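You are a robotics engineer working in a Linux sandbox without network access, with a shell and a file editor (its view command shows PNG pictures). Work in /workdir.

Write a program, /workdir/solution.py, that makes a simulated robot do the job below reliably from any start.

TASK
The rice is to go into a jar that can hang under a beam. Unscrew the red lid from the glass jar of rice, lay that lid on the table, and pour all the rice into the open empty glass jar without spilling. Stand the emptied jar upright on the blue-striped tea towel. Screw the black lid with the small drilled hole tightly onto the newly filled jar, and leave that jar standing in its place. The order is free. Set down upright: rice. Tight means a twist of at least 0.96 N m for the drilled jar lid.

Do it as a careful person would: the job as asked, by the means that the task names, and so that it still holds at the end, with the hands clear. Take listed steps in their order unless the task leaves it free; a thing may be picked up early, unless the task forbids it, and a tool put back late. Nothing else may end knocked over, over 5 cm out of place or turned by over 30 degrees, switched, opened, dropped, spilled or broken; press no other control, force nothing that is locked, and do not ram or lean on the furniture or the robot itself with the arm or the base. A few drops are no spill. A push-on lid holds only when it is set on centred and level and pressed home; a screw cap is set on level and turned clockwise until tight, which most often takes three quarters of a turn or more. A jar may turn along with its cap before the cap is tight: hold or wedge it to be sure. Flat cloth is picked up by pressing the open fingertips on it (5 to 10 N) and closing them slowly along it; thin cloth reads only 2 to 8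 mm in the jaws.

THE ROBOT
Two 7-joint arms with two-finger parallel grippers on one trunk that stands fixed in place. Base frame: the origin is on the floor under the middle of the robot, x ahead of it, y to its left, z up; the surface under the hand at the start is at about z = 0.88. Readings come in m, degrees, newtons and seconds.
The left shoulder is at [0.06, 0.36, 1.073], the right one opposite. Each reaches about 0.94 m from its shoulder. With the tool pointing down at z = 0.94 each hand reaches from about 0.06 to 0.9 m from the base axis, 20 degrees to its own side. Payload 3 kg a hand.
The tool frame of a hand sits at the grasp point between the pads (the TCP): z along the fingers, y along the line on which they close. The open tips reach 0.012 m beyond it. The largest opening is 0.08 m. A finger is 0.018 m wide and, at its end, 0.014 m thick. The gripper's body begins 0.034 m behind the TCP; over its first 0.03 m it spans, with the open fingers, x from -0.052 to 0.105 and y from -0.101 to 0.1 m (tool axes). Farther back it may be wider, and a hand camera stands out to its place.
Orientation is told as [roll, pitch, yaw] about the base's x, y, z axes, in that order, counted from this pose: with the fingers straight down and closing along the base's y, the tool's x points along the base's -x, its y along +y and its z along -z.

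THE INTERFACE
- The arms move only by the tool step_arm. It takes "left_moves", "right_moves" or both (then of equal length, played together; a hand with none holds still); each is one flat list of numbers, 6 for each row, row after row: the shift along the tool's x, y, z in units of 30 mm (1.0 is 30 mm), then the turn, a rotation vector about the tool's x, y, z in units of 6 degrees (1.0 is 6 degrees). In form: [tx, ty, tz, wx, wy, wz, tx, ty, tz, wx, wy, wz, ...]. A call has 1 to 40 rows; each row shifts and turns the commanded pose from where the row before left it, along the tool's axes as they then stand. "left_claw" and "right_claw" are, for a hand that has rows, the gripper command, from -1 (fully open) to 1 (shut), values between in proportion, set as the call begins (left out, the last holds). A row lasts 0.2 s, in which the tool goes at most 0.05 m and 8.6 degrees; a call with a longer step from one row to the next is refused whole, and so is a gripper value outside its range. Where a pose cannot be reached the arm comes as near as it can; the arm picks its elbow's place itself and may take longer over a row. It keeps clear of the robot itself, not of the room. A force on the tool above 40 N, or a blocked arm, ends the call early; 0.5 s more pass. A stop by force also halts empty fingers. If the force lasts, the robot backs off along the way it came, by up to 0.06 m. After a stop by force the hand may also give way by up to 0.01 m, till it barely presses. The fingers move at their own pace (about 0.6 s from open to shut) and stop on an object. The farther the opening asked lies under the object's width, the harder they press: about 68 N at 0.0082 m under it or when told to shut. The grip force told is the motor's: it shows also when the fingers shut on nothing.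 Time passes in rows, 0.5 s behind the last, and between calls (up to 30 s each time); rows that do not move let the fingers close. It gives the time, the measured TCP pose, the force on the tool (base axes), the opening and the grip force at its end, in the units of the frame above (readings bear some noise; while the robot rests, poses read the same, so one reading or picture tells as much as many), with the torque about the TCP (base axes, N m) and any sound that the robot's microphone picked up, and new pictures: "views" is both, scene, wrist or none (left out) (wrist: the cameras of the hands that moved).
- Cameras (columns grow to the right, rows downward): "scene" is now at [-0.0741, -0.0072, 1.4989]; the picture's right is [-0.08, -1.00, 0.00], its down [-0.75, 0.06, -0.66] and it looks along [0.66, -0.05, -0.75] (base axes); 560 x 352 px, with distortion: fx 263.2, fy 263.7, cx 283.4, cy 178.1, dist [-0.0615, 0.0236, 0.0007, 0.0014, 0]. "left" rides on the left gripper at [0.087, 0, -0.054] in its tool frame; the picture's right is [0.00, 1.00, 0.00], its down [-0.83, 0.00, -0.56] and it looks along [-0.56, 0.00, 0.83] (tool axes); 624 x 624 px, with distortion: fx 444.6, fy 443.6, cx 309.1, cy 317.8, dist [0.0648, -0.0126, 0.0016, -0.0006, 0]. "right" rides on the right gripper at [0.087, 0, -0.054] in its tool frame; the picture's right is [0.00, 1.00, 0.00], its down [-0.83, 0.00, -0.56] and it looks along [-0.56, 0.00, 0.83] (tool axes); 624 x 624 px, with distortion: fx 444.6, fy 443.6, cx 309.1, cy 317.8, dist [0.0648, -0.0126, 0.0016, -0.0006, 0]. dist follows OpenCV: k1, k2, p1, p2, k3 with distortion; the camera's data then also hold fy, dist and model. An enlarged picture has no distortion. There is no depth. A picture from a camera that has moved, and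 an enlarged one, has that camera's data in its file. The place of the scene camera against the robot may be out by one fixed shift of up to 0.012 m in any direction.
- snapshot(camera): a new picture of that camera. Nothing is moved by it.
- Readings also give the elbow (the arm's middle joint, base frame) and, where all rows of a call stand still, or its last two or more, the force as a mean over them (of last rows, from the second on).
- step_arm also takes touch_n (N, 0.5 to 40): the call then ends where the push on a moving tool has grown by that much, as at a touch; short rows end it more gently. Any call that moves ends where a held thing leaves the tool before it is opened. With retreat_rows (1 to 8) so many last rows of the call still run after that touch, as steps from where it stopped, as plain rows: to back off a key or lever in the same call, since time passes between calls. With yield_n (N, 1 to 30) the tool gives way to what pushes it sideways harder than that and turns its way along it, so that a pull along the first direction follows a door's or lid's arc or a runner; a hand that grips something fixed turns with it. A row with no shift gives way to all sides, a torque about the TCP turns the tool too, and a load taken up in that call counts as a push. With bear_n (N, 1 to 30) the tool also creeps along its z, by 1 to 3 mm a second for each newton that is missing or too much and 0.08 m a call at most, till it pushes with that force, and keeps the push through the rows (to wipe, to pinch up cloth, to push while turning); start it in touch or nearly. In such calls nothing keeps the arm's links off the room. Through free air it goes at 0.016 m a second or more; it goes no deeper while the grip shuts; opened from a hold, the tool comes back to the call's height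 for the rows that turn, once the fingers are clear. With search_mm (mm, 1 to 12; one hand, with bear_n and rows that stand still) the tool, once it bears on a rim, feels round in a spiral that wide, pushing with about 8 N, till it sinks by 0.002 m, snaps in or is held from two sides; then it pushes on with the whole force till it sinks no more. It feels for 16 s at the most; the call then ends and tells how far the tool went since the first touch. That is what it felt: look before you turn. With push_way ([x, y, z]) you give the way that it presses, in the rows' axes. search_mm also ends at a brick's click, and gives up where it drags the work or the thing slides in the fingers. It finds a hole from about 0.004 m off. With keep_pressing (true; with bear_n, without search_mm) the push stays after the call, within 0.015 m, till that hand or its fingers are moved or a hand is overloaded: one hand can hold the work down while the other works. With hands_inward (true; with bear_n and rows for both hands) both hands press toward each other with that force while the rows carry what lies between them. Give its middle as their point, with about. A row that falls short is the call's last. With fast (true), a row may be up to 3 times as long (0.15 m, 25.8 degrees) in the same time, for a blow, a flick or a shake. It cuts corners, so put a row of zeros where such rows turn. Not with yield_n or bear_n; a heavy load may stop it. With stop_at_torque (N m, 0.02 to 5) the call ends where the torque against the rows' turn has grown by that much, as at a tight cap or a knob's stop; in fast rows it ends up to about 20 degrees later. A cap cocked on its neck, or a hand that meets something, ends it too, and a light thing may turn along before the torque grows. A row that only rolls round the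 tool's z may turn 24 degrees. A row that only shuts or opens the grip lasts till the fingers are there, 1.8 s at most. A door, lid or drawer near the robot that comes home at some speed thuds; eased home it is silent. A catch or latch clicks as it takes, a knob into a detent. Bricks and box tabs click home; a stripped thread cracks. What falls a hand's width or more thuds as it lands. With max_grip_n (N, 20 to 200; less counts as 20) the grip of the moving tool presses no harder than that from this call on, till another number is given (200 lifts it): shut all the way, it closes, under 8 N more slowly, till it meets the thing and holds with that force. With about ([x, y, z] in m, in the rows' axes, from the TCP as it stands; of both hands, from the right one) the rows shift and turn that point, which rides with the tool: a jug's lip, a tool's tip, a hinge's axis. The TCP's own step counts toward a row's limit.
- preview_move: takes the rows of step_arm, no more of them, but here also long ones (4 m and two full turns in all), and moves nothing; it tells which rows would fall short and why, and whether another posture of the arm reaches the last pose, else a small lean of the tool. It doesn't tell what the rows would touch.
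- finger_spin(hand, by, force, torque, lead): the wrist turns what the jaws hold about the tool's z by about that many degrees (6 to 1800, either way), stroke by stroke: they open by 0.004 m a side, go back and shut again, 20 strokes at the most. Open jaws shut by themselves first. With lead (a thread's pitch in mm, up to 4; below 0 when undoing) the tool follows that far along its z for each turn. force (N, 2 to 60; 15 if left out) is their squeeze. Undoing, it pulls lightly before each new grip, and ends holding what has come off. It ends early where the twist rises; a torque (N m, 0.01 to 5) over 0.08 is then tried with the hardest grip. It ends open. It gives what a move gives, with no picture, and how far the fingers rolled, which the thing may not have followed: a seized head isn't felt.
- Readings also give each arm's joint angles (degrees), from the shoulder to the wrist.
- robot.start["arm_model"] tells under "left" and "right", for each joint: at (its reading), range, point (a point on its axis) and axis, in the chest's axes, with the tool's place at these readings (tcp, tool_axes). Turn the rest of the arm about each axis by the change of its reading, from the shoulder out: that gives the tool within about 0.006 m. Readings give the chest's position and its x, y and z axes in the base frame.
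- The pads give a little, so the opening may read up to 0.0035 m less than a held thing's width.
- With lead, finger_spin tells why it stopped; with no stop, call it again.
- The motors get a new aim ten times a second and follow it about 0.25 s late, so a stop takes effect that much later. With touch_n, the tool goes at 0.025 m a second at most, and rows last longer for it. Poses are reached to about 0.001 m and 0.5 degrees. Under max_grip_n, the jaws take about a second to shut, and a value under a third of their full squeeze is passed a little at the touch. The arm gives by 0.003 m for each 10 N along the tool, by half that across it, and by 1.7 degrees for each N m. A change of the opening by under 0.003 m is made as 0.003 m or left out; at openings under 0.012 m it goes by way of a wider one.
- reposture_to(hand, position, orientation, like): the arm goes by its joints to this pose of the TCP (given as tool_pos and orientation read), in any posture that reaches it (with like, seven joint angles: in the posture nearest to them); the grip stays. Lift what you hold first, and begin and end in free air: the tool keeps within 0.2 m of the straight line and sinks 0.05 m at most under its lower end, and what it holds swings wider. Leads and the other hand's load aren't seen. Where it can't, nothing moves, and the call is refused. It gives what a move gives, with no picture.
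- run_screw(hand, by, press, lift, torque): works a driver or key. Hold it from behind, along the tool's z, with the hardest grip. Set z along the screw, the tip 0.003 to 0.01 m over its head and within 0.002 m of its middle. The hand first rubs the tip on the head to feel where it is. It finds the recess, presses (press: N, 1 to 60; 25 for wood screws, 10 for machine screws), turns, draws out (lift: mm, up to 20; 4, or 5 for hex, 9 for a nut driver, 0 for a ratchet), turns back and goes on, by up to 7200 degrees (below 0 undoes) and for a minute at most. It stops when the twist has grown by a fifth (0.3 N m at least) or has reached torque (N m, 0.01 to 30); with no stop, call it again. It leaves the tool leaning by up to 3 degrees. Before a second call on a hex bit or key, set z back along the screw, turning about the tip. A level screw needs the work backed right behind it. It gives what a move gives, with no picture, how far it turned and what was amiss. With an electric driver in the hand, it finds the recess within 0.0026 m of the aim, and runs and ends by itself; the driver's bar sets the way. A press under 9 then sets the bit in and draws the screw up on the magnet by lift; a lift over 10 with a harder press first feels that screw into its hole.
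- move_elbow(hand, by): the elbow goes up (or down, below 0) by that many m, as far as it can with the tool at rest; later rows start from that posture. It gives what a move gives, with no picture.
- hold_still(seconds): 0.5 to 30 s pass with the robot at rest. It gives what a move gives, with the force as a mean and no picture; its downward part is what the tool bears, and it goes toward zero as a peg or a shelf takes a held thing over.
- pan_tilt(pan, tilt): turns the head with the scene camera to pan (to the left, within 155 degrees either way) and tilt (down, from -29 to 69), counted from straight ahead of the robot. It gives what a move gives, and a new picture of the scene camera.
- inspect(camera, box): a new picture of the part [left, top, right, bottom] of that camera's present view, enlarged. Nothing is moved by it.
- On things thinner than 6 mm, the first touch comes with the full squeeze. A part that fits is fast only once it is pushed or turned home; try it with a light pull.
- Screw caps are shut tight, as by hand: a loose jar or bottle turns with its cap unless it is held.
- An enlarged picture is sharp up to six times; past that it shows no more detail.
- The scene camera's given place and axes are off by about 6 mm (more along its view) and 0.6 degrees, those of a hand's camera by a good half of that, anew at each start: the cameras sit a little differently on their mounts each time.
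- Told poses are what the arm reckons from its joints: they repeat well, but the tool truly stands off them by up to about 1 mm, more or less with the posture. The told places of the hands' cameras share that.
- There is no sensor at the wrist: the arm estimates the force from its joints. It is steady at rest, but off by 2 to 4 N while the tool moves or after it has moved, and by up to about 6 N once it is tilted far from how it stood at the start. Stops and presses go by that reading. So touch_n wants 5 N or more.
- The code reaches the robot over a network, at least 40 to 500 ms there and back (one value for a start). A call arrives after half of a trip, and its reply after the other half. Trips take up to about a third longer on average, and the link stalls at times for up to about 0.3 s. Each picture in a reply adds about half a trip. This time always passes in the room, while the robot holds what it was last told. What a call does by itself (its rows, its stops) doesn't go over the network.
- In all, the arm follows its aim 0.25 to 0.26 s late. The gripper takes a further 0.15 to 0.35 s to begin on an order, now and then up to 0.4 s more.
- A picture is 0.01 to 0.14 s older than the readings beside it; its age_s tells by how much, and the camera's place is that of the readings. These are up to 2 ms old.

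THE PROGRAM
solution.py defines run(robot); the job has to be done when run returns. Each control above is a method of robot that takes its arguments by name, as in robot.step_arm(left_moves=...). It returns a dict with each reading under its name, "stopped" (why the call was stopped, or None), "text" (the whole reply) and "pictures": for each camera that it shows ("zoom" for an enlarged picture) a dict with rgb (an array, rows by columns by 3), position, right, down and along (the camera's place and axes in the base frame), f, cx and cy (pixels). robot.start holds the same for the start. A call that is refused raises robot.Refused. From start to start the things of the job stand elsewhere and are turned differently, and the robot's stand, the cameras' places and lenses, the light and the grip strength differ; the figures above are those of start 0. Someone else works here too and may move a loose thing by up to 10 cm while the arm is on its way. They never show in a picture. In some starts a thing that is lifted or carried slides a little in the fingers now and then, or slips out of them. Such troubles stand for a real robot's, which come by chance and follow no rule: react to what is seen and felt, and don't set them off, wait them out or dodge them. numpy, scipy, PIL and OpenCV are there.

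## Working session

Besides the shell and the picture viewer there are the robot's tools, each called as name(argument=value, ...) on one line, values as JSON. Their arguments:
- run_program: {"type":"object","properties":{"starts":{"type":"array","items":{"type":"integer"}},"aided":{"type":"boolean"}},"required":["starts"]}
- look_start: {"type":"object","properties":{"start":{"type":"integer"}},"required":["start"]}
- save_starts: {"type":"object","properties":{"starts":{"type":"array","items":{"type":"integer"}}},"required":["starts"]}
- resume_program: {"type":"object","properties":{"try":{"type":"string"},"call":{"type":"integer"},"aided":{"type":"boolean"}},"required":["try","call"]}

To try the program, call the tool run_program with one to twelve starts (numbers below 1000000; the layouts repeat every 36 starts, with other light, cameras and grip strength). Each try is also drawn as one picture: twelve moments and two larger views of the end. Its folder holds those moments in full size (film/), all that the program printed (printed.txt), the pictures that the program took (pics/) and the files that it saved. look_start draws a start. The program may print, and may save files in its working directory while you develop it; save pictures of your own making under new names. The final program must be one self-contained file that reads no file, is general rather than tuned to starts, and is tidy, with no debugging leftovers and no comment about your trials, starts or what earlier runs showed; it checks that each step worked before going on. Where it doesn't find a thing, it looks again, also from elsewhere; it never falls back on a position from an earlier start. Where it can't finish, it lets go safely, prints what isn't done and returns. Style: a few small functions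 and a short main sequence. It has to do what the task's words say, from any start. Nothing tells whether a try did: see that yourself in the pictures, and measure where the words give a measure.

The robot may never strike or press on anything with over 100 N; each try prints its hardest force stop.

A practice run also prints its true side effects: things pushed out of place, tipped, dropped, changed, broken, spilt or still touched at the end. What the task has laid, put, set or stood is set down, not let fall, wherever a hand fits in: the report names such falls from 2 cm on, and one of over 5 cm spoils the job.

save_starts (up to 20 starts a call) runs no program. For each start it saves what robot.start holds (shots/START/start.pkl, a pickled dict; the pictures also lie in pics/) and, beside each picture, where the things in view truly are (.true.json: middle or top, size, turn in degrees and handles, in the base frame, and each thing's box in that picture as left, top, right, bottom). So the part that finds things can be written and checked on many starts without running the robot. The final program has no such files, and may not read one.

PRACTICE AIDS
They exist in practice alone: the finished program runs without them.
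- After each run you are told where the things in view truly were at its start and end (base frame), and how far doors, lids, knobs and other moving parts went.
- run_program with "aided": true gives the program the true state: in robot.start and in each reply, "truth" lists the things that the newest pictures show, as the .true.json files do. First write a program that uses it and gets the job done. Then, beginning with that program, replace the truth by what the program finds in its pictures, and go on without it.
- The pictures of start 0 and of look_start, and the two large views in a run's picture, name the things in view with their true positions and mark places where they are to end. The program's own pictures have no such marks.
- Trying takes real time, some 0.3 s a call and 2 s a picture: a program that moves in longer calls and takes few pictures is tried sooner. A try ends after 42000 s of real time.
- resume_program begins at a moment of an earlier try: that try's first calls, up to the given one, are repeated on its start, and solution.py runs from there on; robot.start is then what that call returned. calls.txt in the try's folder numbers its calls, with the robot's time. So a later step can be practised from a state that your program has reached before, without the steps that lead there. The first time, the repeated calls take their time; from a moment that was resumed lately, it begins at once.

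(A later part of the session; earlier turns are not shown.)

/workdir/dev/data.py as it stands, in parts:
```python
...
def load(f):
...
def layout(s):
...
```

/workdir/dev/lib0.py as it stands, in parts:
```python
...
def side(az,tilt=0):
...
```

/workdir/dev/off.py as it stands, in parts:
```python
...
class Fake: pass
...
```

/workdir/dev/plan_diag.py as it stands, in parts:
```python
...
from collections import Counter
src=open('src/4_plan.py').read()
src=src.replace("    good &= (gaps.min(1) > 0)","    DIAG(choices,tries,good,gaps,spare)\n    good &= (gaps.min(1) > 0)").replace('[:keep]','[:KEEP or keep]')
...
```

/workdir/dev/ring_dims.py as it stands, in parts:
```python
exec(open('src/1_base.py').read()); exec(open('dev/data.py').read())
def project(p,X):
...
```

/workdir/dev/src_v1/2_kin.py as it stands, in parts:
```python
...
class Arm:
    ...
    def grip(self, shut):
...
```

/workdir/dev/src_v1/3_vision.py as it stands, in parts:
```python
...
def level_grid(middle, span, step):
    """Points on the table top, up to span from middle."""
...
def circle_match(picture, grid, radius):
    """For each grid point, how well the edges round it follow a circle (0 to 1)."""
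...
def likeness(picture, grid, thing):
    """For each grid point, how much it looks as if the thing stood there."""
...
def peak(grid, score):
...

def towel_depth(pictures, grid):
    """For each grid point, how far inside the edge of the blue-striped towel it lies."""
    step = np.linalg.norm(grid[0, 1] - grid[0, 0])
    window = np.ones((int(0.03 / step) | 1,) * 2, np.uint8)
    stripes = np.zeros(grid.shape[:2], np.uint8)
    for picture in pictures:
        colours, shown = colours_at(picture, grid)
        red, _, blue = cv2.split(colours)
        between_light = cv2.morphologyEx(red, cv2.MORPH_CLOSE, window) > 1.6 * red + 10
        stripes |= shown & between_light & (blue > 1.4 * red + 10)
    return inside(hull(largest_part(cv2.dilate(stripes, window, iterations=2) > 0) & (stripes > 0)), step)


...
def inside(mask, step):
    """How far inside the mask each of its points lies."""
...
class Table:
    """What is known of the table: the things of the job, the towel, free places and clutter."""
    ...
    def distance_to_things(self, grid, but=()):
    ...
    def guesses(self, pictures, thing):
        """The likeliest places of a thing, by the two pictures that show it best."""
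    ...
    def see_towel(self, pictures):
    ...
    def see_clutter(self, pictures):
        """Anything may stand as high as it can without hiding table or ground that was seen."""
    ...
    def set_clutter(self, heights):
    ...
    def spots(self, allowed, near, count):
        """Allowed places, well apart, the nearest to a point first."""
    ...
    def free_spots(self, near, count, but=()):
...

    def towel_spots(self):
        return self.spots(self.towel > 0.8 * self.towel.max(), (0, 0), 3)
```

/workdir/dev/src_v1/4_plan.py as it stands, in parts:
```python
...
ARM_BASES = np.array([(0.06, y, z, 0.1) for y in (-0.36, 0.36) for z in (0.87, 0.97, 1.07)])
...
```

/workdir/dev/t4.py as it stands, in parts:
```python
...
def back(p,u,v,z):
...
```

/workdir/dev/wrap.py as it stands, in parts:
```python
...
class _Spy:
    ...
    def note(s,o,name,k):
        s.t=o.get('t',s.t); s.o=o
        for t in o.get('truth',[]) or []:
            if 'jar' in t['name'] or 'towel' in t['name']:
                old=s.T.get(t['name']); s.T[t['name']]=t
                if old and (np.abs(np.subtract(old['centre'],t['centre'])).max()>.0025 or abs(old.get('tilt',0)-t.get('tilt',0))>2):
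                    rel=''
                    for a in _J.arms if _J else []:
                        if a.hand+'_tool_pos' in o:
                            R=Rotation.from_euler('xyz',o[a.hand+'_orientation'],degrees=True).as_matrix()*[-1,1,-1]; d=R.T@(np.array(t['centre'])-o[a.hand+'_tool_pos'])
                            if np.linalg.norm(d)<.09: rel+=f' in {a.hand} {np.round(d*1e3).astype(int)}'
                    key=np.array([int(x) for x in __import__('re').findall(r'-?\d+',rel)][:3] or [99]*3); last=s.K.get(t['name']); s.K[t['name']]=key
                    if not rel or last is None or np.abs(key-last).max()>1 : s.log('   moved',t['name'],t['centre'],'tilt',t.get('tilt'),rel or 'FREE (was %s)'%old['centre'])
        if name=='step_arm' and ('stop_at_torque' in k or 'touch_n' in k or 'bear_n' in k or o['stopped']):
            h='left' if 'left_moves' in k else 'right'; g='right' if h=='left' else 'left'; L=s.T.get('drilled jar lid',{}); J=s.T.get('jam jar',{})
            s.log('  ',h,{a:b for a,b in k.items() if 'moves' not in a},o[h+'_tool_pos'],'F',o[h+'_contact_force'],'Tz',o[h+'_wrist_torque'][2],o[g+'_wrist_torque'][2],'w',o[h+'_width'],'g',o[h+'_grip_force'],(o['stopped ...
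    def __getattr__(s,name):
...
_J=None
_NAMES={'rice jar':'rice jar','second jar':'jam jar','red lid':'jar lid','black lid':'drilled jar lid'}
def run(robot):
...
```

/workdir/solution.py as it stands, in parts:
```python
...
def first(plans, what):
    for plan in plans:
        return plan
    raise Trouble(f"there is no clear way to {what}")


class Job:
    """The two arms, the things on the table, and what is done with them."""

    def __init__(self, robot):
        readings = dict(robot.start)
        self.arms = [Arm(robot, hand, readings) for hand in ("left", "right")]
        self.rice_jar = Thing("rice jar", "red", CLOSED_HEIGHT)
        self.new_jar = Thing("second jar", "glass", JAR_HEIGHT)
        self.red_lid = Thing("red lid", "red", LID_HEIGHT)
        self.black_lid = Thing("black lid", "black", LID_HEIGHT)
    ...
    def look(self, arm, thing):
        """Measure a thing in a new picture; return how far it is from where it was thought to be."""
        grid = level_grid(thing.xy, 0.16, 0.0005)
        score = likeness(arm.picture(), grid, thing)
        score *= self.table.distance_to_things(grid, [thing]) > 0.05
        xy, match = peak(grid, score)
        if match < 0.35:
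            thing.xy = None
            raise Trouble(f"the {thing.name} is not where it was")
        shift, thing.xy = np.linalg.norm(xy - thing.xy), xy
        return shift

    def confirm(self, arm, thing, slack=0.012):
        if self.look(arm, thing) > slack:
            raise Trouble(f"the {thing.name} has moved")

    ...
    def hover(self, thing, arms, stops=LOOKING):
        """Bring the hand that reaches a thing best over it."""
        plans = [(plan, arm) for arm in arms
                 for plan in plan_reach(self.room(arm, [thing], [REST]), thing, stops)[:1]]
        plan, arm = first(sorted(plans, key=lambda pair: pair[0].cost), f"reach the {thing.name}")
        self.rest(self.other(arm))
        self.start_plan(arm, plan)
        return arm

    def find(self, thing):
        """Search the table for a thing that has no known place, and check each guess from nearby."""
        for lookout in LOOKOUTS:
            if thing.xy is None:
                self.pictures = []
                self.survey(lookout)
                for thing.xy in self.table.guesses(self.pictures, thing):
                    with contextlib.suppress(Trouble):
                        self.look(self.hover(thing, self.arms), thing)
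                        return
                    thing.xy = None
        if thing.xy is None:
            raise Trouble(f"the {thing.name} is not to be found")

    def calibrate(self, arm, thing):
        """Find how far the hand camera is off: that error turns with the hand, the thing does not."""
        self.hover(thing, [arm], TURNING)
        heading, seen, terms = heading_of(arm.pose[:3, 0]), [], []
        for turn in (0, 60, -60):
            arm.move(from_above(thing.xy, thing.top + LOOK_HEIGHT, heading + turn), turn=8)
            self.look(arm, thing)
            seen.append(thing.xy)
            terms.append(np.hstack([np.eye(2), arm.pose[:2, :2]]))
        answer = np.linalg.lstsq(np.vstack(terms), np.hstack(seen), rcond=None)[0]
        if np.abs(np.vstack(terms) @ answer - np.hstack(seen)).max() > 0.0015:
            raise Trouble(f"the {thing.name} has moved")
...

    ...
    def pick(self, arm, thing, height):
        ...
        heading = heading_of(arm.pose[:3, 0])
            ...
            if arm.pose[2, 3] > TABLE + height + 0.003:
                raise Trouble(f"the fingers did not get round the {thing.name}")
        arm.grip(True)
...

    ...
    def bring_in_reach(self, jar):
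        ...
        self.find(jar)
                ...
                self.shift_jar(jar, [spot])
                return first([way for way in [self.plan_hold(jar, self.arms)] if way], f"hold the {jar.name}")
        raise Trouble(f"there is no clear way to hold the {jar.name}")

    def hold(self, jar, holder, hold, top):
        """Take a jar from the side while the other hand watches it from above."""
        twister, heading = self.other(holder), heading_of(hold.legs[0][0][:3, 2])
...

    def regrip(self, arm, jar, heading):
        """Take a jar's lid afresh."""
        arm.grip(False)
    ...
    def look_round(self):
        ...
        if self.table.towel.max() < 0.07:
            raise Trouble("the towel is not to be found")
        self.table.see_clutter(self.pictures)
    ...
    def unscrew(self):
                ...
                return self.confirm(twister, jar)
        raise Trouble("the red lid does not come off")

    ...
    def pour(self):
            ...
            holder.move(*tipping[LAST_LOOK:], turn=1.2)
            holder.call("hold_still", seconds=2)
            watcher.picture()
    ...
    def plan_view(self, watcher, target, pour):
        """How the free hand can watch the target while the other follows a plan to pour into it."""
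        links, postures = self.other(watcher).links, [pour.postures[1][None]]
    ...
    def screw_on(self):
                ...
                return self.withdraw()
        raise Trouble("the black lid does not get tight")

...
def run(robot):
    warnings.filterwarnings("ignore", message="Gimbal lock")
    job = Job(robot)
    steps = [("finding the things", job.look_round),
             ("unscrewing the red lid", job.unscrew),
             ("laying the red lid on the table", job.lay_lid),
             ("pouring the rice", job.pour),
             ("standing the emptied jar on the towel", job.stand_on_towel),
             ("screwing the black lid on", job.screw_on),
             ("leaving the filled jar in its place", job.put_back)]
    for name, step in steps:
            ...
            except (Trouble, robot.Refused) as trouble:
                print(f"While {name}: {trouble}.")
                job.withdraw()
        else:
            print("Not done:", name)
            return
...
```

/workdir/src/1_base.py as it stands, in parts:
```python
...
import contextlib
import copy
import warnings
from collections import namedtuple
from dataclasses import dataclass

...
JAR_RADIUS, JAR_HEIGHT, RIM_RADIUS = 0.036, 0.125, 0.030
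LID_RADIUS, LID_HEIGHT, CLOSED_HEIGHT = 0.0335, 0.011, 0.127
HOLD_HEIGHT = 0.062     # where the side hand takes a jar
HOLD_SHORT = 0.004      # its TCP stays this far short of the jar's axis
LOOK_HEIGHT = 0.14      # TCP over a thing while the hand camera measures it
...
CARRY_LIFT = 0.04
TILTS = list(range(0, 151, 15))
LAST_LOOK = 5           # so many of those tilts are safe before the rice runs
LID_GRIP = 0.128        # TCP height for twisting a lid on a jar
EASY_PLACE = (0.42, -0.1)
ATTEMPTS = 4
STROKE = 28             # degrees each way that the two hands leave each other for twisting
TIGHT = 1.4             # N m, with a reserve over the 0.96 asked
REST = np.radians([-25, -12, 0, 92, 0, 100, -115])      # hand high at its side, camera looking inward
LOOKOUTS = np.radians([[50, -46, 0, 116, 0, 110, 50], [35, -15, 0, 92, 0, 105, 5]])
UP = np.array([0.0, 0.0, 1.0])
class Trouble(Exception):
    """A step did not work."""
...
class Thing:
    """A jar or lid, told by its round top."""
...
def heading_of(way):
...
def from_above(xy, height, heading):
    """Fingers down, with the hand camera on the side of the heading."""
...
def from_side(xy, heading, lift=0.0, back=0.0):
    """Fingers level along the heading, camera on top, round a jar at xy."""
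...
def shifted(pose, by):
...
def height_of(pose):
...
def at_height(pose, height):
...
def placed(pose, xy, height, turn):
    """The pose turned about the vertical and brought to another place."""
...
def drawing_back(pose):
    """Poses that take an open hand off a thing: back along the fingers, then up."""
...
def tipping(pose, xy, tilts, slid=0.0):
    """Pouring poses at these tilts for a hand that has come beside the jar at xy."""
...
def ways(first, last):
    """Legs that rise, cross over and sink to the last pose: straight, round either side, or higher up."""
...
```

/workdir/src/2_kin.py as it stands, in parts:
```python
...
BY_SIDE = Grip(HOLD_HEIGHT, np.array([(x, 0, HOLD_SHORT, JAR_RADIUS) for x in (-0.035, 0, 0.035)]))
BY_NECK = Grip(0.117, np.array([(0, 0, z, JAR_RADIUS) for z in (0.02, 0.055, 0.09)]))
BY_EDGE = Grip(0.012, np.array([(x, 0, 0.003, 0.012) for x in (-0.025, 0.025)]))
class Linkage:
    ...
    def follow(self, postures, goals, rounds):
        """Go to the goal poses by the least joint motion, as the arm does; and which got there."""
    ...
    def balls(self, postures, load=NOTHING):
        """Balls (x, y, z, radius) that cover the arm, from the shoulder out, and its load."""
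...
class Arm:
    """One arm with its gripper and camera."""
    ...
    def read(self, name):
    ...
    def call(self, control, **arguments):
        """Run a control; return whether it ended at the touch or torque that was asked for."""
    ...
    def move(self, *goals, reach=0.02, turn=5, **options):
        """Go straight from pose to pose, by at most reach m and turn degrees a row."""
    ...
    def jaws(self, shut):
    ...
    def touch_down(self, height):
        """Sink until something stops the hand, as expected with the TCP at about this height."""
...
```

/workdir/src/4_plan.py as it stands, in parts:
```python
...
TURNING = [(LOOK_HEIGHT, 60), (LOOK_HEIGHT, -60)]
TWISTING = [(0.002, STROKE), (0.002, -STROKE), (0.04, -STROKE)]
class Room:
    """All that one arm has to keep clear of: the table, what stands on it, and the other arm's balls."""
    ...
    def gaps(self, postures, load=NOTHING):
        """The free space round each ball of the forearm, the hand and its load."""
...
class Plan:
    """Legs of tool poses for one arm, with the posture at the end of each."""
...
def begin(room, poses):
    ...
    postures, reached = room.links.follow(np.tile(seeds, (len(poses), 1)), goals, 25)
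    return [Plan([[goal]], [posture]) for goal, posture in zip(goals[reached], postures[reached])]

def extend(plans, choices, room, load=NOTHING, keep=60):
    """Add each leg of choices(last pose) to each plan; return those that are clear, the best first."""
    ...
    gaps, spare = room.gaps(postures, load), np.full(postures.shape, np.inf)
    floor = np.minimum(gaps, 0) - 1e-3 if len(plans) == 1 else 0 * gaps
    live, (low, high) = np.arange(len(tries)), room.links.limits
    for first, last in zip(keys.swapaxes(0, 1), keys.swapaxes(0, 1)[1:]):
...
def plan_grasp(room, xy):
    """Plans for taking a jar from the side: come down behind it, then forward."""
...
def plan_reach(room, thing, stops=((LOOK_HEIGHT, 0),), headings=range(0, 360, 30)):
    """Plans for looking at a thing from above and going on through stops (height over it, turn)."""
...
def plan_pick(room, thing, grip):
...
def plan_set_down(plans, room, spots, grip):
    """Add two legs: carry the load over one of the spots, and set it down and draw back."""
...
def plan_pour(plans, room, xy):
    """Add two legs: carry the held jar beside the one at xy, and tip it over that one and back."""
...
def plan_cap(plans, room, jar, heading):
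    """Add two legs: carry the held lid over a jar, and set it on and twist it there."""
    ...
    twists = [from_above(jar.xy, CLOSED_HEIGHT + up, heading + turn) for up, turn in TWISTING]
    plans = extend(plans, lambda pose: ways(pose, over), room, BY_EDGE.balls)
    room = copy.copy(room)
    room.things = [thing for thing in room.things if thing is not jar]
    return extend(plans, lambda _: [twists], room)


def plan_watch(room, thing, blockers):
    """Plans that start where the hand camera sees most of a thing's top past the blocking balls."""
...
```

```bash
cd /workdir && python3 - <<'E'
s=open('src/1_base.py').read()
s=s.replace("import copy\n","")
open('src/1_base.py','w').write(s)
s=open('src/4_plan.py').read()
s=s.replace("    floor = np.minimum(gaps, 0) - 1e-3 if len(plans) == 1 else 0 * gaps\n","    floor = np.minimum(gaps - 0.001, 0)     # what starts too near may come no nearer\n")
s=s.replace("""    return [Plan([[goal]], [posture]) for goal, posture in zip(goals[reached], postures[reached])]""","""    clear = reached & (room.gaps(postures).min(1) > 0)
    return [Plan([[goal]], [posture]) for goal, posture in zip(goals[clear], postures[clear])]""")
s=s.replace("""    plans = extend(plans, lambda pose: ways(pose, over), room, BY_EDGE.balls)
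    room = copy.copy(room)
    room.things = [thing for thing in room.things if thing is not jar]
    return extend(plans, lambda _: [twists], room)
""","""    return extend(extend(plans, lambda pose: ways(pose, over), room, BY_EDGE.balls), lambda _: [twists], room)
""")
open('src/4_plan.py','w').write(s)
s=open('src/3_vision.py').read()
s=s.replace('''def towel_depth(''','''def rim_height(arm):
    """How far above the TCP the rim of the jar in a side hand is, as its own camera sees it."""
    picture, upright = arm.picture(), from_side((0, 0), 0) @ np.linalg.inv(arm.pose)
    picture["position"] = (upright @ [*picture["position"], 1])[:3]
    picture.update({axis: upright[:3, :3] @ picture[axis] for axis in ("right", "down", "along")})
    heights, grid = np.arange(0.04, 0.072, 0.001), level_grid((0, 0), 0.045, 0.0005)
    scores = [circle_match(picture, grid + (HOLD_HEIGHT + height) * UP, RIM_RADIUS)[75:106, 75:106].max() for height in heights]
    return heights[np.argmax(scores)]


def towel_depth(''')
s=s.replace("""    def towel_spots(self):""","""    def on_towel(self, xy):
        return self.towel[tuple(np.round((xy - self.grid[0, 0, :2]) / self.STEP).astype(int))] > JAR_RADIUS

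    def towel_spots(self):""")
open('src/3_vision.py','w').write(s)
E
cat > src/5_job.py <<'E'
# ---------------------------------------------------------------- the job

def best(options, what):
    """The cheapest of some tuples that begin with a plan."""
    option = min(options, key=lambda option: option[0].cost, default=None)
    if option is None:
        raise Trouble(f"there is no clear way to {what}")
    return option


def first(plans, what):
    return best(zip(plans), what)[0]


class Job:
    """The two arms, the things on the table, and what is done with them."""

    def __init__(self, robot):
        readings = dict(robot.start)
        self.arms = [Arm(robot, hand, readings) for hand in ("left", "right")]
        self.rice_jar = Thing("rice jar", "red", CLOSED_HEIGHT)
        self.new_jar = Thing("second jar", "glass", JAR_HEIGHT)
        self.red_lid = Thing("red lid", "red", LID_HEIGHT)
        self.black_lid = Thing("black lid", "black", LID_HEIGHT)
        self.table = Table([self.rice_jar, self.new_jar, self.red_lid, self.black_lid])
        self.new_jar_place = None
        self.holder = None

    # ---- moving about

    def other(self, arm):
        return self.arms[arm is self.arms[0]]

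    def carrier(self, thing):
        return next((arm for arm in self.arms if arm.load is thing), None)

    def room(self, arm, but=(), other_postures=None):
        other = self.other(arm)
        postures = other.posture[None] if other_postures is None else np.array(other_postures)
        return Room(arm.links, self.table, other.links.balls(postures), but)

    def here(self, arm):
        return [Plan([[arm.pose]], [arm.posture])]

    def travel(self, arm, posture):
        if np.abs(arm.posture - posture).max() > 0.12:
            arm.travel(posture, self.room(arm))

    def start_plan(self, arm, plan):
        self.travel(arm, plan.postures[0])
        arm.move(plan.legs[0][0])

    def rest(self, arm):
        """Set down what the hand carries, let go and take it out of the way."""
        if arm.load and arm.holds:
            self.put(arm, self.table.free_spots(arm.pose[:2, 3], 10))
        if arm.read("width") < 0.078:
            arm.jaws(False)
        if height_of(arm.pose) < 0.2:
            arm.move(*drawing_back(arm.pose))
        self.travel(arm, REST)

    def withdraw(self):
        """Rest both hands, the upper one first."""
        for arm in sorted(self.arms, key=lambda arm: arm.pose[2, 2]):
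            with contextlib.suppress(Trouble):
                self.rest(arm)

    # ---- looking

    def look(self, arm, thing):
        """Measure a thing in a new picture; return how far it is from where it was thought to be."""
        grid = level_grid(thing.xy, 0.16, 0.0005)
        score = likeness(arm.picture(), grid, thing)
        xy, match = peak(grid, score * (self.table.distance_to_things(grid, [thing]) > 0.05))
        if match < 0.41:
            thing.xy = None
            raise Trouble(f"the {thing.name} is not where it was")
        shift, thing.xy = np.linalg.norm(xy - thing.xy), xy
        return shift

    def confirm(self, arm, thing, slack=0.012):
        if self.look(arm, thing) > slack:
            raise Trouble(f"the {thing.name} has moved")

    def survey(self, lookout):
        """Pictures of the table by each hand, from a lookout and from the side."""
        pictures = []
        self.withdraw()
        for arm in self.arms:
            for posture in (lookout, REST):
                self.travel(arm, posture)
                pictures.append(arm.picture())
        return pictures

    def hover(self, thing, arms, plan_for=plan_reach):
        """Bring the hand that has the best plan for a thing over it."""
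        plan, arm = best([(plan, arm) for arm in arms for plan in plan_for(self.room(arm, [thing], [REST]), thing)],
                         f"reach the {thing.name}")
        self.rest(self.other(arm))
        self.start_plan(arm, plan)
        return arm

    def find(self, thing):
        """Search the table for a thing that has no known place, and check each guess from nearby."""
        for lookout in LOOKOUTS[::-1]:
            if thing.xy is None:
                for thing.xy in self.table.guesses(self.survey(lookout), thing):
                    with contextlib.suppress(Trouble):
                        self.look(self.hover(thing, self.arms), thing)
                        return
                    thing.xy = None
        if thing.xy is None:
            raise Trouble(f"the {thing.name} is not to be found")

    def check(self, thing):
        """Look at a thing from above, and search for it if it is not there."""
        with contextlib.suppress(Trouble):
            self.look(self.hover(thing, self.arms), thing)
        self.find(thing)

    def calibrate(self, arm, thing):
        """Find how far the hand camera is off: that error turns with the hand, the thing does not."""
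        self.hover(thing, [arm], lambda room, thing: plan_reach(room, thing, TURNING))
        start, seen, terms = arm.pose, [], []
        for turn in (0, 60, -60):
            arm.move(placed(start, thing.xy, thing.top + LOOK_HEIGHT, turn), turn=8)
            self.look(arm, thing)
            seen.append(thing.xy)
            terms.append(np.hstack([np.eye(2), arm.pose[:2, :2]]))
        answer = np.linalg.lstsq(np.vstack(terms), np.hstack(seen), rcond=None)[0]
        if np.abs(np.vstack(terms) @ answer - np.hstack(seen)).max() > 0.002:
            raise Trouble(f"the {thing.name} has moved")
        thing.xy, arm.camera_error = answer[:2], arm.camera_error + answer[2:]

    # ---- handling

    def pick(self, arm, thing, grip):
        """Take a thing by its top, from the hand's place over it."""
        self.confirm(arm, thing)
        goal = from_above(thing.xy, grip.height, heading_of(arm.pose[:3, 0]))
        arm.move(at_height(goal, thing.top + 0.04), at_height(goal, thing.top + 0.03))
        arm.move(goal, reach=0.004, touch_n=8)
        if height_of(arm.pose) > grip.height + 0.003:
            raise Trouble(f"the fingers did not get round the {thing.name}")
        arm.jaws(True)
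        arm.load, arm.grip, thing.xy = thing, grip, None

    def put(self, arm, spots):
        """Carry the hand's load to one of the spots, set it down and draw back."""
        thing = arm.load
        plan = first(plan_set_down(self.here(arm), self.room(arm), spots, arm.grip), f"set the {thing.name} down")
        arm.move(*plan.legs[1])
        arm.touch_down(arm.grip.height)
        thing.xy = (arm.pose @ [0, 0, HOLD_SHORT, 1])[:2]
        arm.jaws(False)
        arm.move(*drawing_back(arm.pose))

    def shift(self, thing, grip, spots):
        """Carry a thing by its top to one of the spots."""
        arm = self.hover(thing, self.arms, lambda room, thing: plan_set_down(plan_pick(room, thing, grip), room, spots, grip))
        self.pick(arm, thing, grip)
        self.put(arm, spots)
        self.check(thing)

    def plan_fetch(self, twister, hold):
        """Plans for bringing the black lid to the jar that the other hand holds."""
        jar, lid, holding = self.new_jar, self.black_lid, hold.postures[1:2]
        picks = plan_pick(self.room(twister, [lid], holding), lid, BY_EDGE)
        return plan_cap(picks[:20], self.room(twister, [lid, jar], holding), jar, heading_of(hold.legs[0][0][:3, 2]))

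    def plan_hold(self, jar):
        """Ways to hold a jar for all that is still to be done with it: (plan, holder, the other hand's plan)."""
        found = []
        for holder, twister in (self.arms, self.arms[::-1]):
            room = self.room(holder, [jar], [REST])
            holds = plan_grasp(room, jar.xy)
            tops = {id(hold.postures[1]): plan_reach(self.room(twister, [jar], hold.postures[1:2]), jar, TWISTING,
                                                     [heading_of(hold.legs[0][0][:3, 2])]) for hold in holds}
            holds = [hold for hold in holds if tops[id(hold.postures[1])]]
            if jar is self.rice_jar:
                holds = plan_set_down(plan_pour(holds, room, self.new_jar.xy), room, self.table.towel_spots(), BY_SIDE)
            for hold in holds[:12]:
                top = tops[id(hold.postures[1])][0]
                fetches = self.plan_fetch(twister, hold) if jar is self.new_jar and jar.colour == "glass" else [top]
                if fetches:
                    found.append((Plan(hold.legs, hold.postures, hold.cost + fetches[0].cost), holder, top))
        return found

    def bring_in_reach(self, jar):
        """The best way to hold a jar; if there is none, it is first carried to a place that has one."""
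        place, found = jar.xy, self.plan_hold(jar)
        for jar.xy in [] if found else self.table.free_spots(EASY_PLACE, 8, [jar]):
            spot, fits = jar.xy, self.plan_hold(jar)
            jar.xy = place
            if fits:
                if jar is self.new_jar and self.new_jar_place is None:
                    self.new_jar_place = place
                self.shift(jar, BY_NECK, [spot])
                found = self.plan_hold(jar)
                break
        return best(found, f"hold the {jar.name}")

    def hold(self, jar):
        """Take a jar from the side while the other hand watches it from above."""
        self.find(jar)
        hold, holder, top = self.bring_in_reach(jar)
        twister, heading = self.other(holder), heading_of(hold.legs[0][0][:3, 2])
        self.rest(twister)
        self.start_plan(holder, hold)
        self.confirm(holder, jar)
        holder.move(hold.legs[1][0])
        self.start_plan(twister, top)
        self.confirm(twister, jar)
        holder.move(from_side(jar.xy, heading, back=0.05), from_side(jar.xy, heading), reach=0.01)
        holder.jaws(True)
        self.confirm(twister, jar)
        self.holder = holder
        return hold, twister, heading

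    def regrip(self, arm, jar, heading):
        """Take a jar's lid afresh."""
        arm.jaws(False)
        arm.move(from_above(jar.xy, max(LID_GRIP, height_of(arm.pose)), heading), turn=8)
        arm.move(from_above(jar.xy, LID_GRIP, heading), reach=0.005)
        arm.jaws(True)

    def plan_view(self, watcher, target, pour):
        """How the free hand can watch the target while the other follows a plan to pour into it."""
        links, postures = self.other(watcher).links, [pour.postures[1][None]]
        for pose in pour.legs[2][:len(TILTS)]:
            postures.append(links.follow(postures[-1], pose[None], 4)[0])
        room = self.room(watcher, other_postures=np.vstack(postures))
        return plan_watch(room, target, links.balls(postures[LAST_LOOK], BY_SIDE.balls)[0])

    # ---- the steps

    def look_round(self):
        pictures, things = self.survey(LOOKOUTS[0]), [self.rice_jar, self.black_lid, self.new_jar]
        for thing in things:
            thing.xy = next(self.table.guesses(pictures, thing))
        self.table.see_towel(pictures)
        if self.table.towel.max() < 0.07:
            raise Trouble("the towel is not to be found")
        self.table.see_clutter(pictures)
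        for thing in things:
            self.check(thing)
        for arm in self.arms:
            shoulder = arm.links.points[0, :2]
            self.calibrate(arm, min(things[:2], key=lambda thing: abs(np.linalg.norm(thing.xy - shoulder) - 0.45)))

    def unscrew(self):
        jar = self.rice_jar
        if jar.colour != "red":
            return
        self.find(self.new_jar)
        _, twister, heading = self.hold(jar)
        twister.move(from_above(jar.xy, jar.top + 0.03, heading - STROKE))
        for stroke in range(10):
            self.regrip(twister, jar, heading - STROKE)
            twister.step([[0, 0, 0, 0, 0, -STROKE / 42]] * 14)
            if stroke and not twister.move(shifted(twister.pose, 0.012 * UP), reach=0.003, touch_n=8) and twister.holds:
                jar.colour, jar.top, twister.load, twister.grip = "glass", JAR_HEIGHT, self.red_lid, BY_EDGE
                return twister.move(at_height(twister.pose, jar.top + CARRY_LIFT + 0.02))
        raise Trouble("the red lid does not come off")

    def lay_lid(self):
        lid, arm = self.red_lid, self.carrier(self.red_lid)
        if arm:
            self.put(arm, self.table.free_spots(arm.links.points[0, :2], 12))
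            arm.move(at_height(arm.pose, lid.top + LOOK_HEIGHT))
            self.confirm(arm, lid)
        else:
            self.find(lid)
            self.shift(lid, BY_EDGE, self.table.free_spots(lid.xy, 6, [lid]))

    def pour(self):
        jar, target = self.rice_jar, self.new_jar
        self.find(target)
        if not (self.holder and self.holder.holds):
            self.hold(jar)
        holder, watcher = self.holder, self.other(self.holder)
        self.rest(watcher)
        room, rim = self.room(holder, [jar]), rim_height(holder)
        plans = plan_set_down(plan_pour(self.here(holder), room, target.xy), room, self.table.towel_spots(), BY_SIDE)
        plan, view = best(islice(((plan, view) for plan in plans for view in self.plan_view(watcher, target, plan)), 1), "pour")
        holder.load, holder.grip, jar.xy = jar, BY_SIDE, None
        holder.move(*plan.legs[1])
        beside, place = plan.legs[1][-1], target.xy
        try:
            holder.move(*tipping(beside, place, TILTS[:LAST_LOOK]), turn=4)
            self.start_plan(watcher, view)
            self.confirm(watcher, target, 0.006)
            slid = np.clip(rim - rim_height(holder), 0, 0.02)
            holder.move(*tipping(beside, place, TILTS[LAST_LOOK:], slid), turn=1.2)
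            holder.call("hold_still", seconds=1.5)
        finally:
            tilt = np.degrees(np.arccos(holder.pose[2, 0]))
            holder.move(*tipping(beside, place, [at for at in TILTS[::-1] if at < tilt] + [0]))
        watcher.picture()

    def stand_on_towel(self):
        jar, holder = self.rice_jar, self.carrier(self.rice_jar)
        if holder:
            self.rest(self.other(holder))
            self.put(holder, self.table.towel_spots())
            self.check(jar)
        else:
            self.table.see_towel(self.survey(LOOKOUTS[0]))
            self.find(jar)
            self.shift(jar, BY_NECK, self.table.towel_spots())
        self.table.see_towel([arm.picture() for arm in self.arms])
        if not self.table.on_towel(jar.xy):
            raise Trouble("the emptied jar is not on the towel")

    def screw_on(self):
        jar, lid = self.new_jar, self.black_lid
        if jar.colour == "glass":
            self.find(lid)
        hold, twister, heading = self.hold(jar)
        if jar.colour == "glass":
            self.start_plan(twister, first(self.plan_fetch(twister, hold), "fetch the black lid"))
            self.pick(twister, lid, BY_EDGE)
            plan = first(plan_cap(self.here(twister), self.room(twister, [jar]), jar, heading), "bring the black lid")
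            twister.move(*plan.legs[1])
            twister.touch_down(LID_GRIP)
            twister.step(np.zeros((5, 6)), bear_n=10, search_mm=5)
            jar.colour, jar.top = "black", CLOSED_HEIGHT
        for stroke in range(8):
            self.regrip(twister, jar, heading + STROKE)
            slack = self.holder.read("wrist_torque")[2]
            stopped = twister.step([[0, 0, 0, 0, 0, STROKE / 84]] * 28, bear_n=8, stop_at_torque=TIGHT)
            if stopped or abs(self.holder.read("wrist_torque")[2] - slack) > 1.15:
                return self.withdraw()
        raise Trouble("the black lid does not get tight")

    def put_back(self):
        self.check(self.new_jar)
        if self.new_jar_place is not None:
            self.shift(self.new_jar, BY_NECK, [self.new_jar_place])
        self.withdraw()


def run(robot):
    warnings.filterwarnings("ignore", message="Gimbal lock")
    job = Job(robot)
    steps = [("finding the things", job.look_round),
             ("unscrewing the red lid", job.unscrew),
             ("laying the red lid on the table", job.lay_lid),
             ("pouring the rice", job.pour),
             ("standing the emptied jar on the towel", job.stand_on_towel),
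             ("screwing the black lid on", job.screw_on),
             ("leaving the filled jar in its place", job.put_back)]
    for index, (name, step) in enumerate(steps):
        for _ in range(ATTEMPTS):
            try:
                step()
                break
            except (Trouble, robot.Refused) as trouble:
                print(f"While {name}: {trouble}.")
                job.withdraw()
        else:
            print("Not done:", "; ".join(name for name, _ in steps[index:]))
            return
    print("Done.")
E
sed -i 's/^from dataclasses import dataclass$/from dataclasses import dataclass\nfrom itertools import islice/' src/1_base.py
cat > dev/plan_all.py <<'E'
exec(open('/workdir/dev/off.py').read())
def job_synth(s):
    r=Fake(); r.start=pickle.load(open(f'/workdir/shots/{s}/start.pkl','rb')); J=Job(r); L=layout(s); T=J.table
    J.rice_jar.xy,J.new_jar.xy,J.black_lid.xy=L['rice'],L['jam'],L['lid']
    a=L['ang']; R=np.array([[np.cos(a),-np.sin(a)],[np.sin(a),np.cos(a)]]); p=(T.grid[...,:2]-L['towel'])@R+[.672,.2]; H=np.zeros(p.shape[:2])
    box=lambda cx,cy,hx,hy:(abs(p[...,0]-cx)<hx)&(abs(p[...,1]-cy)<hy)
    for cx,cy,hx,hy,h in ((.54,-.21,.055,.105,.1),(.53,-.4,.05,.05,.05),(.56,-.586,.08,.08,.27),(.78,-.22,.06,.11,.08)): H[box(cx,cy,hx,hy)]=h
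    T.set_clutter(H); tw=box(.672,.21,.18,.115); T.towel=inside(tw,.01); T.free=inside((H==0)&~tw&box(.57,-.15,.4,.49),.01)
    for a in J.arms: a.readings[a.hand+'_joint angles']=np.degrees(REST)
    return J
def solve(J,jar):
    out=''; w=J.plan_hold(jar)
    if not w:
        home=jar.xy
        for i,jar.xy in enumerate(J.table.free_spots(EASY_PLACE,8,[jar])):
            w=J.plan_hold(jar)
            if w: break
        spot=jar.xy; jar.xy=home; ok=[a.hand[0]+'%.0f'%p.cost for a in J.arms for room in [J.room(a,[jar],[REST])] for p in plan_set_down(plan_pick(room,jar,BY_NECK),room,[spot],BY_NECK)[:1]]; jar.xy=spot
        out+=f' MOVE{i} {spot} {ok}'
    n=len(w); w=best(w,'') if w else None
    return w,out+' | '+('%s az %4d %4.1f (%d)'%(w[1].hand[0],heading_of(w[0].legs[0][0][:3,2]),w[0].cost,n) if w else 'NONE')
if __name__=='__main__':
  for s in map(int,sys.argv[1:]):
    J=job_synth(s); t=time.time(); w,out=solve(J,J.rice_jar)
    if w:
        holder=w[1]; J.rice_jar.xy=None; room=J.room(holder); plans=plan_set_down(plan_pour([Plan([w[0].legs[1][-1:]],[w[0].postures[1]])],room,J.new_jar.xy),room,J.table.towel_spots(),BY_SIDE)
        for i,p in enumerate(plans):
            v=J.plan_view(J.other(holder),J.new_jar,p)
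            if v: break
        out+=' view %d/%d %s'%(i,len(plans),v and '%.1f'%v[0].cost)+' top z %.2f %.2f'%tuple(max(q[2,3] for q in p.legs[k])-.942 for k in (1,3))
        J.rice_jar.xy=p.legs[3][-1][:2,3]; J.rice_jar.top=JAR_HEIGHT
    print(f'{s:2d}',out,solve(J,J.new_jar)[1],'%.0fs'%(time.time()-t),flush=True)
E
export OMP_NUM_THREADS=1 OPENBLAS_NUM_THREADS=1; (timeout 560 python3 dev/plan_all.py $(seq 0 17) > dev/p1.txt 2>&1 &  timeout 560 python3 dev/plan_all.py $(seq 18 35) > dev/p2.txt 2>&1; wait); cat dev/p1.txt dev/p2.txt
```

```text
 0  | l az -105 49.7 (12) view 0/9 0.1 top z 0.04 0.04  MOVE0 [ 0.42 -0.1 ] ['l8', 'r10'] | r az    0 32.6 (1) 11s
 1  MOVE0 [ 0.47 -0.04] ['r15'] | l az -105 44.2 (12) view 0/8 0.0 top z 0.04 0.04  | l az    0 23.9 (9) 13s
 2  MOVE0 [ 0.41 -0.12] ['l10', 'r10'] | l az    0 53.2 (17) view 0/5 0.0 top z 0.04 0.15  | r az   29 29.7 (10) 12s
 3  | l az  -14 51.2 (12) view 0/10 0.1 top z 0.04 0.15  MOVE0 [ 0.47 -0.06] ['r8'] | r az  119 21.6 (23) 15s
 4  | l az  -30 53.2 (12) view 0/5 0.0 top z 0.04 0.04  | r az  119 28.9 (5) 10s
 5  | l az  -45 57.4 (9) view 0/2 0.0 top z 0.04 0.15  | l az   14 25.0 (8) 8s
 6  | l az  -30 53.2 (12) view 0/1 0.0 top z 0.04 0.15  | l az   14 23.1 (11) 10s
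 7  | l az  -90 48.5 (12) view 0/11 0.0 top z 0.15 0.04  | r az   14 23.4 (17) 12s
 8  | l az -105 57.0 (12) view 0/15 0.0 top z 0.15 0.04  | r az   14 33.9 (4) 7s
 9  | l az -105 47.6 (12) view 0/11 0.0 top z 0.15 0.04  | r az   75 22.7 (14) 11s
10  | l az  -30 50.9 (12) view 0/4 0.0 top z 0.04 0.15  | l az    0 25.0 (8) 8s
11  | l az  -45 55.8 (6) view 0/2 0.0 top z 0.04 0.15  | r az   90 24.9 (19) 9s
12  MOVE0 [ 0.42 -0.1 ] ['r11'] | l az  -30 52.0 (12) view 0/7 0.0 top z 0.15 0.04  | l az  -45 36.4 (3) 9s
13  MOVE0 [ 0.49 -0.08] ['r10'] | l az   14 46.5 (24) view 0/13 0.0 top z 0.04 0.04  | r az   90 21.3 (12) 18s
14  | l az -120 49.8 (12) view 0/9 0.0 top z 0.15 0.04  | l az   29 23.5 (22) 11s
15  MOVE1 [ 0.41 -0.17] ['l9', 'r17'] | l az  -14 53.7 (4) view 0/1 0.0 top z 0.04 0.15  | l az   14 23.0 (10) 10s
16  MOVE0 [ 0.4  -0.06] ['l10', 'r19'] | l az    0 44.7 (12) view 0/7 0.0 top z 0.04 0.04  MOVE0 [ 0.42 -0.1 ] ['l7', 'r8'] | l az    0 26.1 (2) 15s
17  MOVE1 [ 0.41 -0.16] ['r10'] | l az    0 52.6 (12) view 0/5 0.0 top z 0.04 0.15  | l az   29 26.4 (20) 12s
18  | r az    0 52.7 (10) view 1/2 [] top z 0.04 0.04  MOVE0 [ 0.56 -0.08] ['r8'] | r az   90 20.8 (24) 19s
19  | r az   14 52.1 (12) view 0/8 0.1 top z 0.04 0.04  | l az   14 24.4 (12) 9s
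20  | l az  -30 53.4 (12) view 0/4 0.0 top z 0.04 0.15  | r az   14 26.5 (12) 8s
21  MOVE0 [ 0.42 -0.03] ['l21'] | l az    0 47.1 (12) view 0/5 0.0 top z 0.04 0.15  | r az  -14 31.3 (1) 9s
22  MOVE0 [ 0.42 -0.1 ] ['l11', 'r19'] | l az -135 43.0 (12) view 0/11 0.0 top z 0.04 0.04  | r az  119 27.0 (4) 9s
23  | l az  -30 57.6 (12) view 0/5 0.0 top z 0.04 0.15  | l az   29 27.6 (13) 8s
24  | l az -120 45.6 (13) view 0/8 0.1 top z 0.04 0.04  | l az   45 22.6 (15) 12s
25  MOVE0 [ 0.41 -0.1 ] ['l11', 'r18'] | l az  -14 53.5 (5) view 0/2 0.0 top z 0.04 0.15  MOVE0 [ 0.41 -0.1 ] ['l10', 'r10'] | l az    0 28.5 (4) 12s
26  MOVE0 [ 0.41 -0.1 ] ['l10', 'r18'] | r az  -14 59.4 (1) view 0/1 0.0 top z 0.15 0.15  | l az   45 27.1 (11) 10s
27  MOVE2 [0.36 0.03] ['l15', 'r16'] | r az    0 48.4 (12) view 0/7 0.1 top z 0.04 0.04  | l az    0 25.6 (6) 12s
28  | l az   14 51.8 (12) view 0/7 0.0 top z 0.04 0.15  | r az  119 23.5 (12) 11s
29  MOVE0 [ 0.42 -0.1 ] ['l8', 'r8'] | r az   90 60.7 (1) view 0/1 0.2 top z 0.15 0.04  | r az  105 24.3 (22) 11s
30  MOVE0 [ 0.4  -0.16] ['r14'] | l az    0 56.4 (4) view 0/1 0.0 top z 0.04 0.15  | r az   14 33.6 (5) 9s
31  | l az   14 47.3 (24) view 0/2 0.0 top z 0.04 0.04  | r az  -45 34.0 (1) 9s
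32  | l az -105 44.2 (12) view 0/10 0.1 top z 0.04 0.04  MOVE0 [ 0.42 -0.1 ] ['l8', 'r9'] | l az    0 26.0 (3) 16s
33  | l az  -45 54.5 (12) view 0/6 0.0 top z 0.15 0.04  | l az    0 25.7 (1) 7s
34  | l az  -90 50.5 (12) view 0/11 0.1 top z 0.04 0.04  MOVE0 [ 0.42 -0.1 ] ['l10', 'r9'] | r az    0 32.7 (1) 11s
35  MOVE0 [ 0.42 -0.1 ] ['l11', 'r9'] | r az    0 52.5 (11) view 0/4 0.2 top z 0.15 0.04  MOVE0 [ 0.42 -0.1 ] ['l8', 'r8'] | l az    0 26.0 (2) 16s
```

```bash
cd /workdir && cat > dev/t14.py <<'E'
import sys; A=sys.argv; sys.argv=A[:1]
__name__='x'; exec(open('/workdir/dev/plan_all.py').read())
def diag(J,jar):
    out=''
    for holder,twister in (J.arms,J.arms[::-1]):
        room=J.room(holder,[jar],[REST]); H=plan_grasp(room,jar.xy); hd=lambda P:sorted({int(round(heading_of(p.legs[0][0][:3,2]))) for p in P})
        T=[h for h in H if plan_reach(J.room(twister,[jar],h.postures[1:2]),jar,TWISTING,[heading_of(h.legs[0][0][:3,2])])]
        if jar is J.rice_jar: P=plan_pour(T,room,J.new_jar.xy); S=plan_set_down(P,room,J.table.towel_spots(),BY_SIDE)
        else: P=S=[h for h in T if J.plan_fetch(twister,h)]
        out+=f'\n    {holder.hand} grasp {hd(H)} top {hd(T)} next {len(P)} {len(S)}'
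    return out
B0=ARM_BASES.copy(); M0=ARM_MARGINS.copy()
for s in map(int,A[2:]):
    J=job_synth(s); jar=J.rice_jar if A[1]=='r' else J.new_jar; print(s,J.rice_jar.xy,J.new_jar.xy,J.black_lid.xy)
    if A[1]!='r': J.rice_jar.xy=layout(s)['towel']
    for name,b,m in (('now',.155,1),('nomargin',.155,0),('base.1',.1,0)):
        ARM_BASES[:,3]=b; ARM_MARGINS[:]=M0*m; print('  ',name,diag(J,jar))
E
export OMP_NUM_THREADS=1 OPENBLAS_NUM_THREADS=1; (python3 dev/t14.py r 1 2 16 22 > dev/p1.txt 2>&1 & python3 dev/t14.py n 0 3 16 32 > dev/p2.txt 2>&1; wait); cat dev/p1.txt dev/p2.txt
```

```text
1 [ 0.361 -0.346] [ 0.344 -0.096] [0.34 0.14]
   now 
    left grasp [] top [] next 0 0
    right grasp [75, 90] top [] next 0 0
   nomargin 
    left grasp [] top [] next 0 0
    right grasp [75, 90] top [] next 0 0
   base.1 
    left grasp [] top [] next 0 0
    right grasp [60, 75, 90] top [] next 0 0
2 [0.25  0.007] [0.432 0.014] [0.34 0.14]
   now 
    left grasp [105, 120] top [] next 0 0
    right grasp [120] top [120] next 0 0
   nomargin 
    left grasp [105, 120] top [] next 0 0
    right grasp [120] top [120] next 0 0
   base.1 
    left grasp [90, 105, 120] top [] next 0 0
    right grasp [-90, -30, 120] top [120] next 6 0
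16 [ 0.215 -0.168] [ 0.425 -0.189] [0.34  0.139]
   now 
    left grasp [-135, -120, -105, -90, -60, -45] top [] next 0 0
    right grasp [-135, -90, -75, -60] top [] next 0 0
   nomargin 
    left grasp [-135, -120, -105, -90, -60, -45] top [] next 0 0
    right grasp [-135, -90, -75, -60] top [] next 0 0
   base.1 
    left grasp [-135, -120, -105, -90, -60, -45] top [-135, -120, -105, -90, -60, -45] next 24 60
    right grasp [-135, -90, -75, -60, 120] top [120] next 0 0
22 [ 0.29  -0.276] [ 0.249 -0.009] [0.34 0.09]
   now 
    left grasp [-120] top [] next 0 0
    right grasp [-120, -105] top [] next 0 0
   nomargin 
    left grasp [-120] top [] next 0 0
    right grasp [-120, -105] top [] next 0 0
   base.1 
    left grasp [-120] top [-120] next 25 60
    right grasp [-120, -105, -45, 90, 105] top [90, 105] next 29 5
0 [ 0.339 -0.392] [ 0.226 -0.087] [0.34 0.09]
   now 
    left grasp [-165, -150, -105, 180] top [-165, -150, -105, 180] next 0 0
    right grasp [-165, -150, -135, -105, -90, -45, 180] top [] next 0 0
   nomargin 
    left grasp [-165, -150, -105, 180] top [-165, -150, -105, 180] next 0 0
    right grasp [-165, -150, -135, -105, -90, -45, 180] top [-150] next 0 0
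   base.1 
    left grasp [-165, -150, -105, -45, 180] top [-165, -150, -105, -45, 180] next 4 4
    right grasp [-165, -150, -105, -90, -75, -60, -45, 120, 180] top [-150, 120] next 7 7
3 [ 0.701 -0.281] [ 0.662 -0.106] [0.425 0.127]
   now 
    left grasp [-60, -15, 0, 15, 30] top [-60, -15, 0, 15, 30] next 0 0
    right grasp [-30, -15, 0, 45, 60, 75, 90, 105, 120] top [] next 0 0
   nomargin 
    left grasp [-60, -15, 0, 15, 30] top [-60, -15, 0, 15, 30] next 0 0
    right grasp [-30, -15, 0, 45, 60, 75, 90, 105, 120] top [] next 0 0
   base.1 
    left grasp [-60, -15, 0, 15, 30] top [-60, -15, 0, 15, 30] next 0 0
    right grasp [-30, -15, 0, 45, 60, 75, 90, 105, 120] top [] next 0 0
16 [ 0.215 -0.168] [ 0.425 -0.189] [0.34  0.139]
   now 
    left grasp [-45, -30, -15] top [-45, -30, -15] next 0 0
    right grasp [-60, -45, -30] top [] next 0 0
   nomargin 
    left grasp [-45, -30, -15] top [-45, -30, -15] next 1 1
    right grasp [-60, -45, -30] top [-60] next 1 1
   base.1 
    left grasp [-45, -30, -15, 0] top [-45, -30, -15, 0] next 2 2
    right grasp [-60, -45, -30] top [-60] next 1 1
32 [ 0.51  -0.016] [ 0.252 -0.061] [0.34 0.14]
   now 
    left grasp [-165, -150, -135, -120, -105, 180] top [-165, -150, -135, -120, -105, 180] next 0 0
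    right grasp [-165, -150, -135, -120, -105, -90, 180] top [] next 0 0
   nomargin 
    left grasp [-165, -150, -135, -120, -105, 180] top [-165, -150, -135, -120, -105, 180] next 0 0
    right grasp [-165, -150, -135, -120, -105, -90, 180] top [-150] next 2 2
   base.1 
    left grasp [-165, -150, -135, -120, -105, -30, 180] top [-165, -150, -135, -120, -105, -30, 180] next 4 4
    right grasp [-165, -150, -135, -90, -75, -60, -45, 120, 180] top [-150, 120] next 11 11
```

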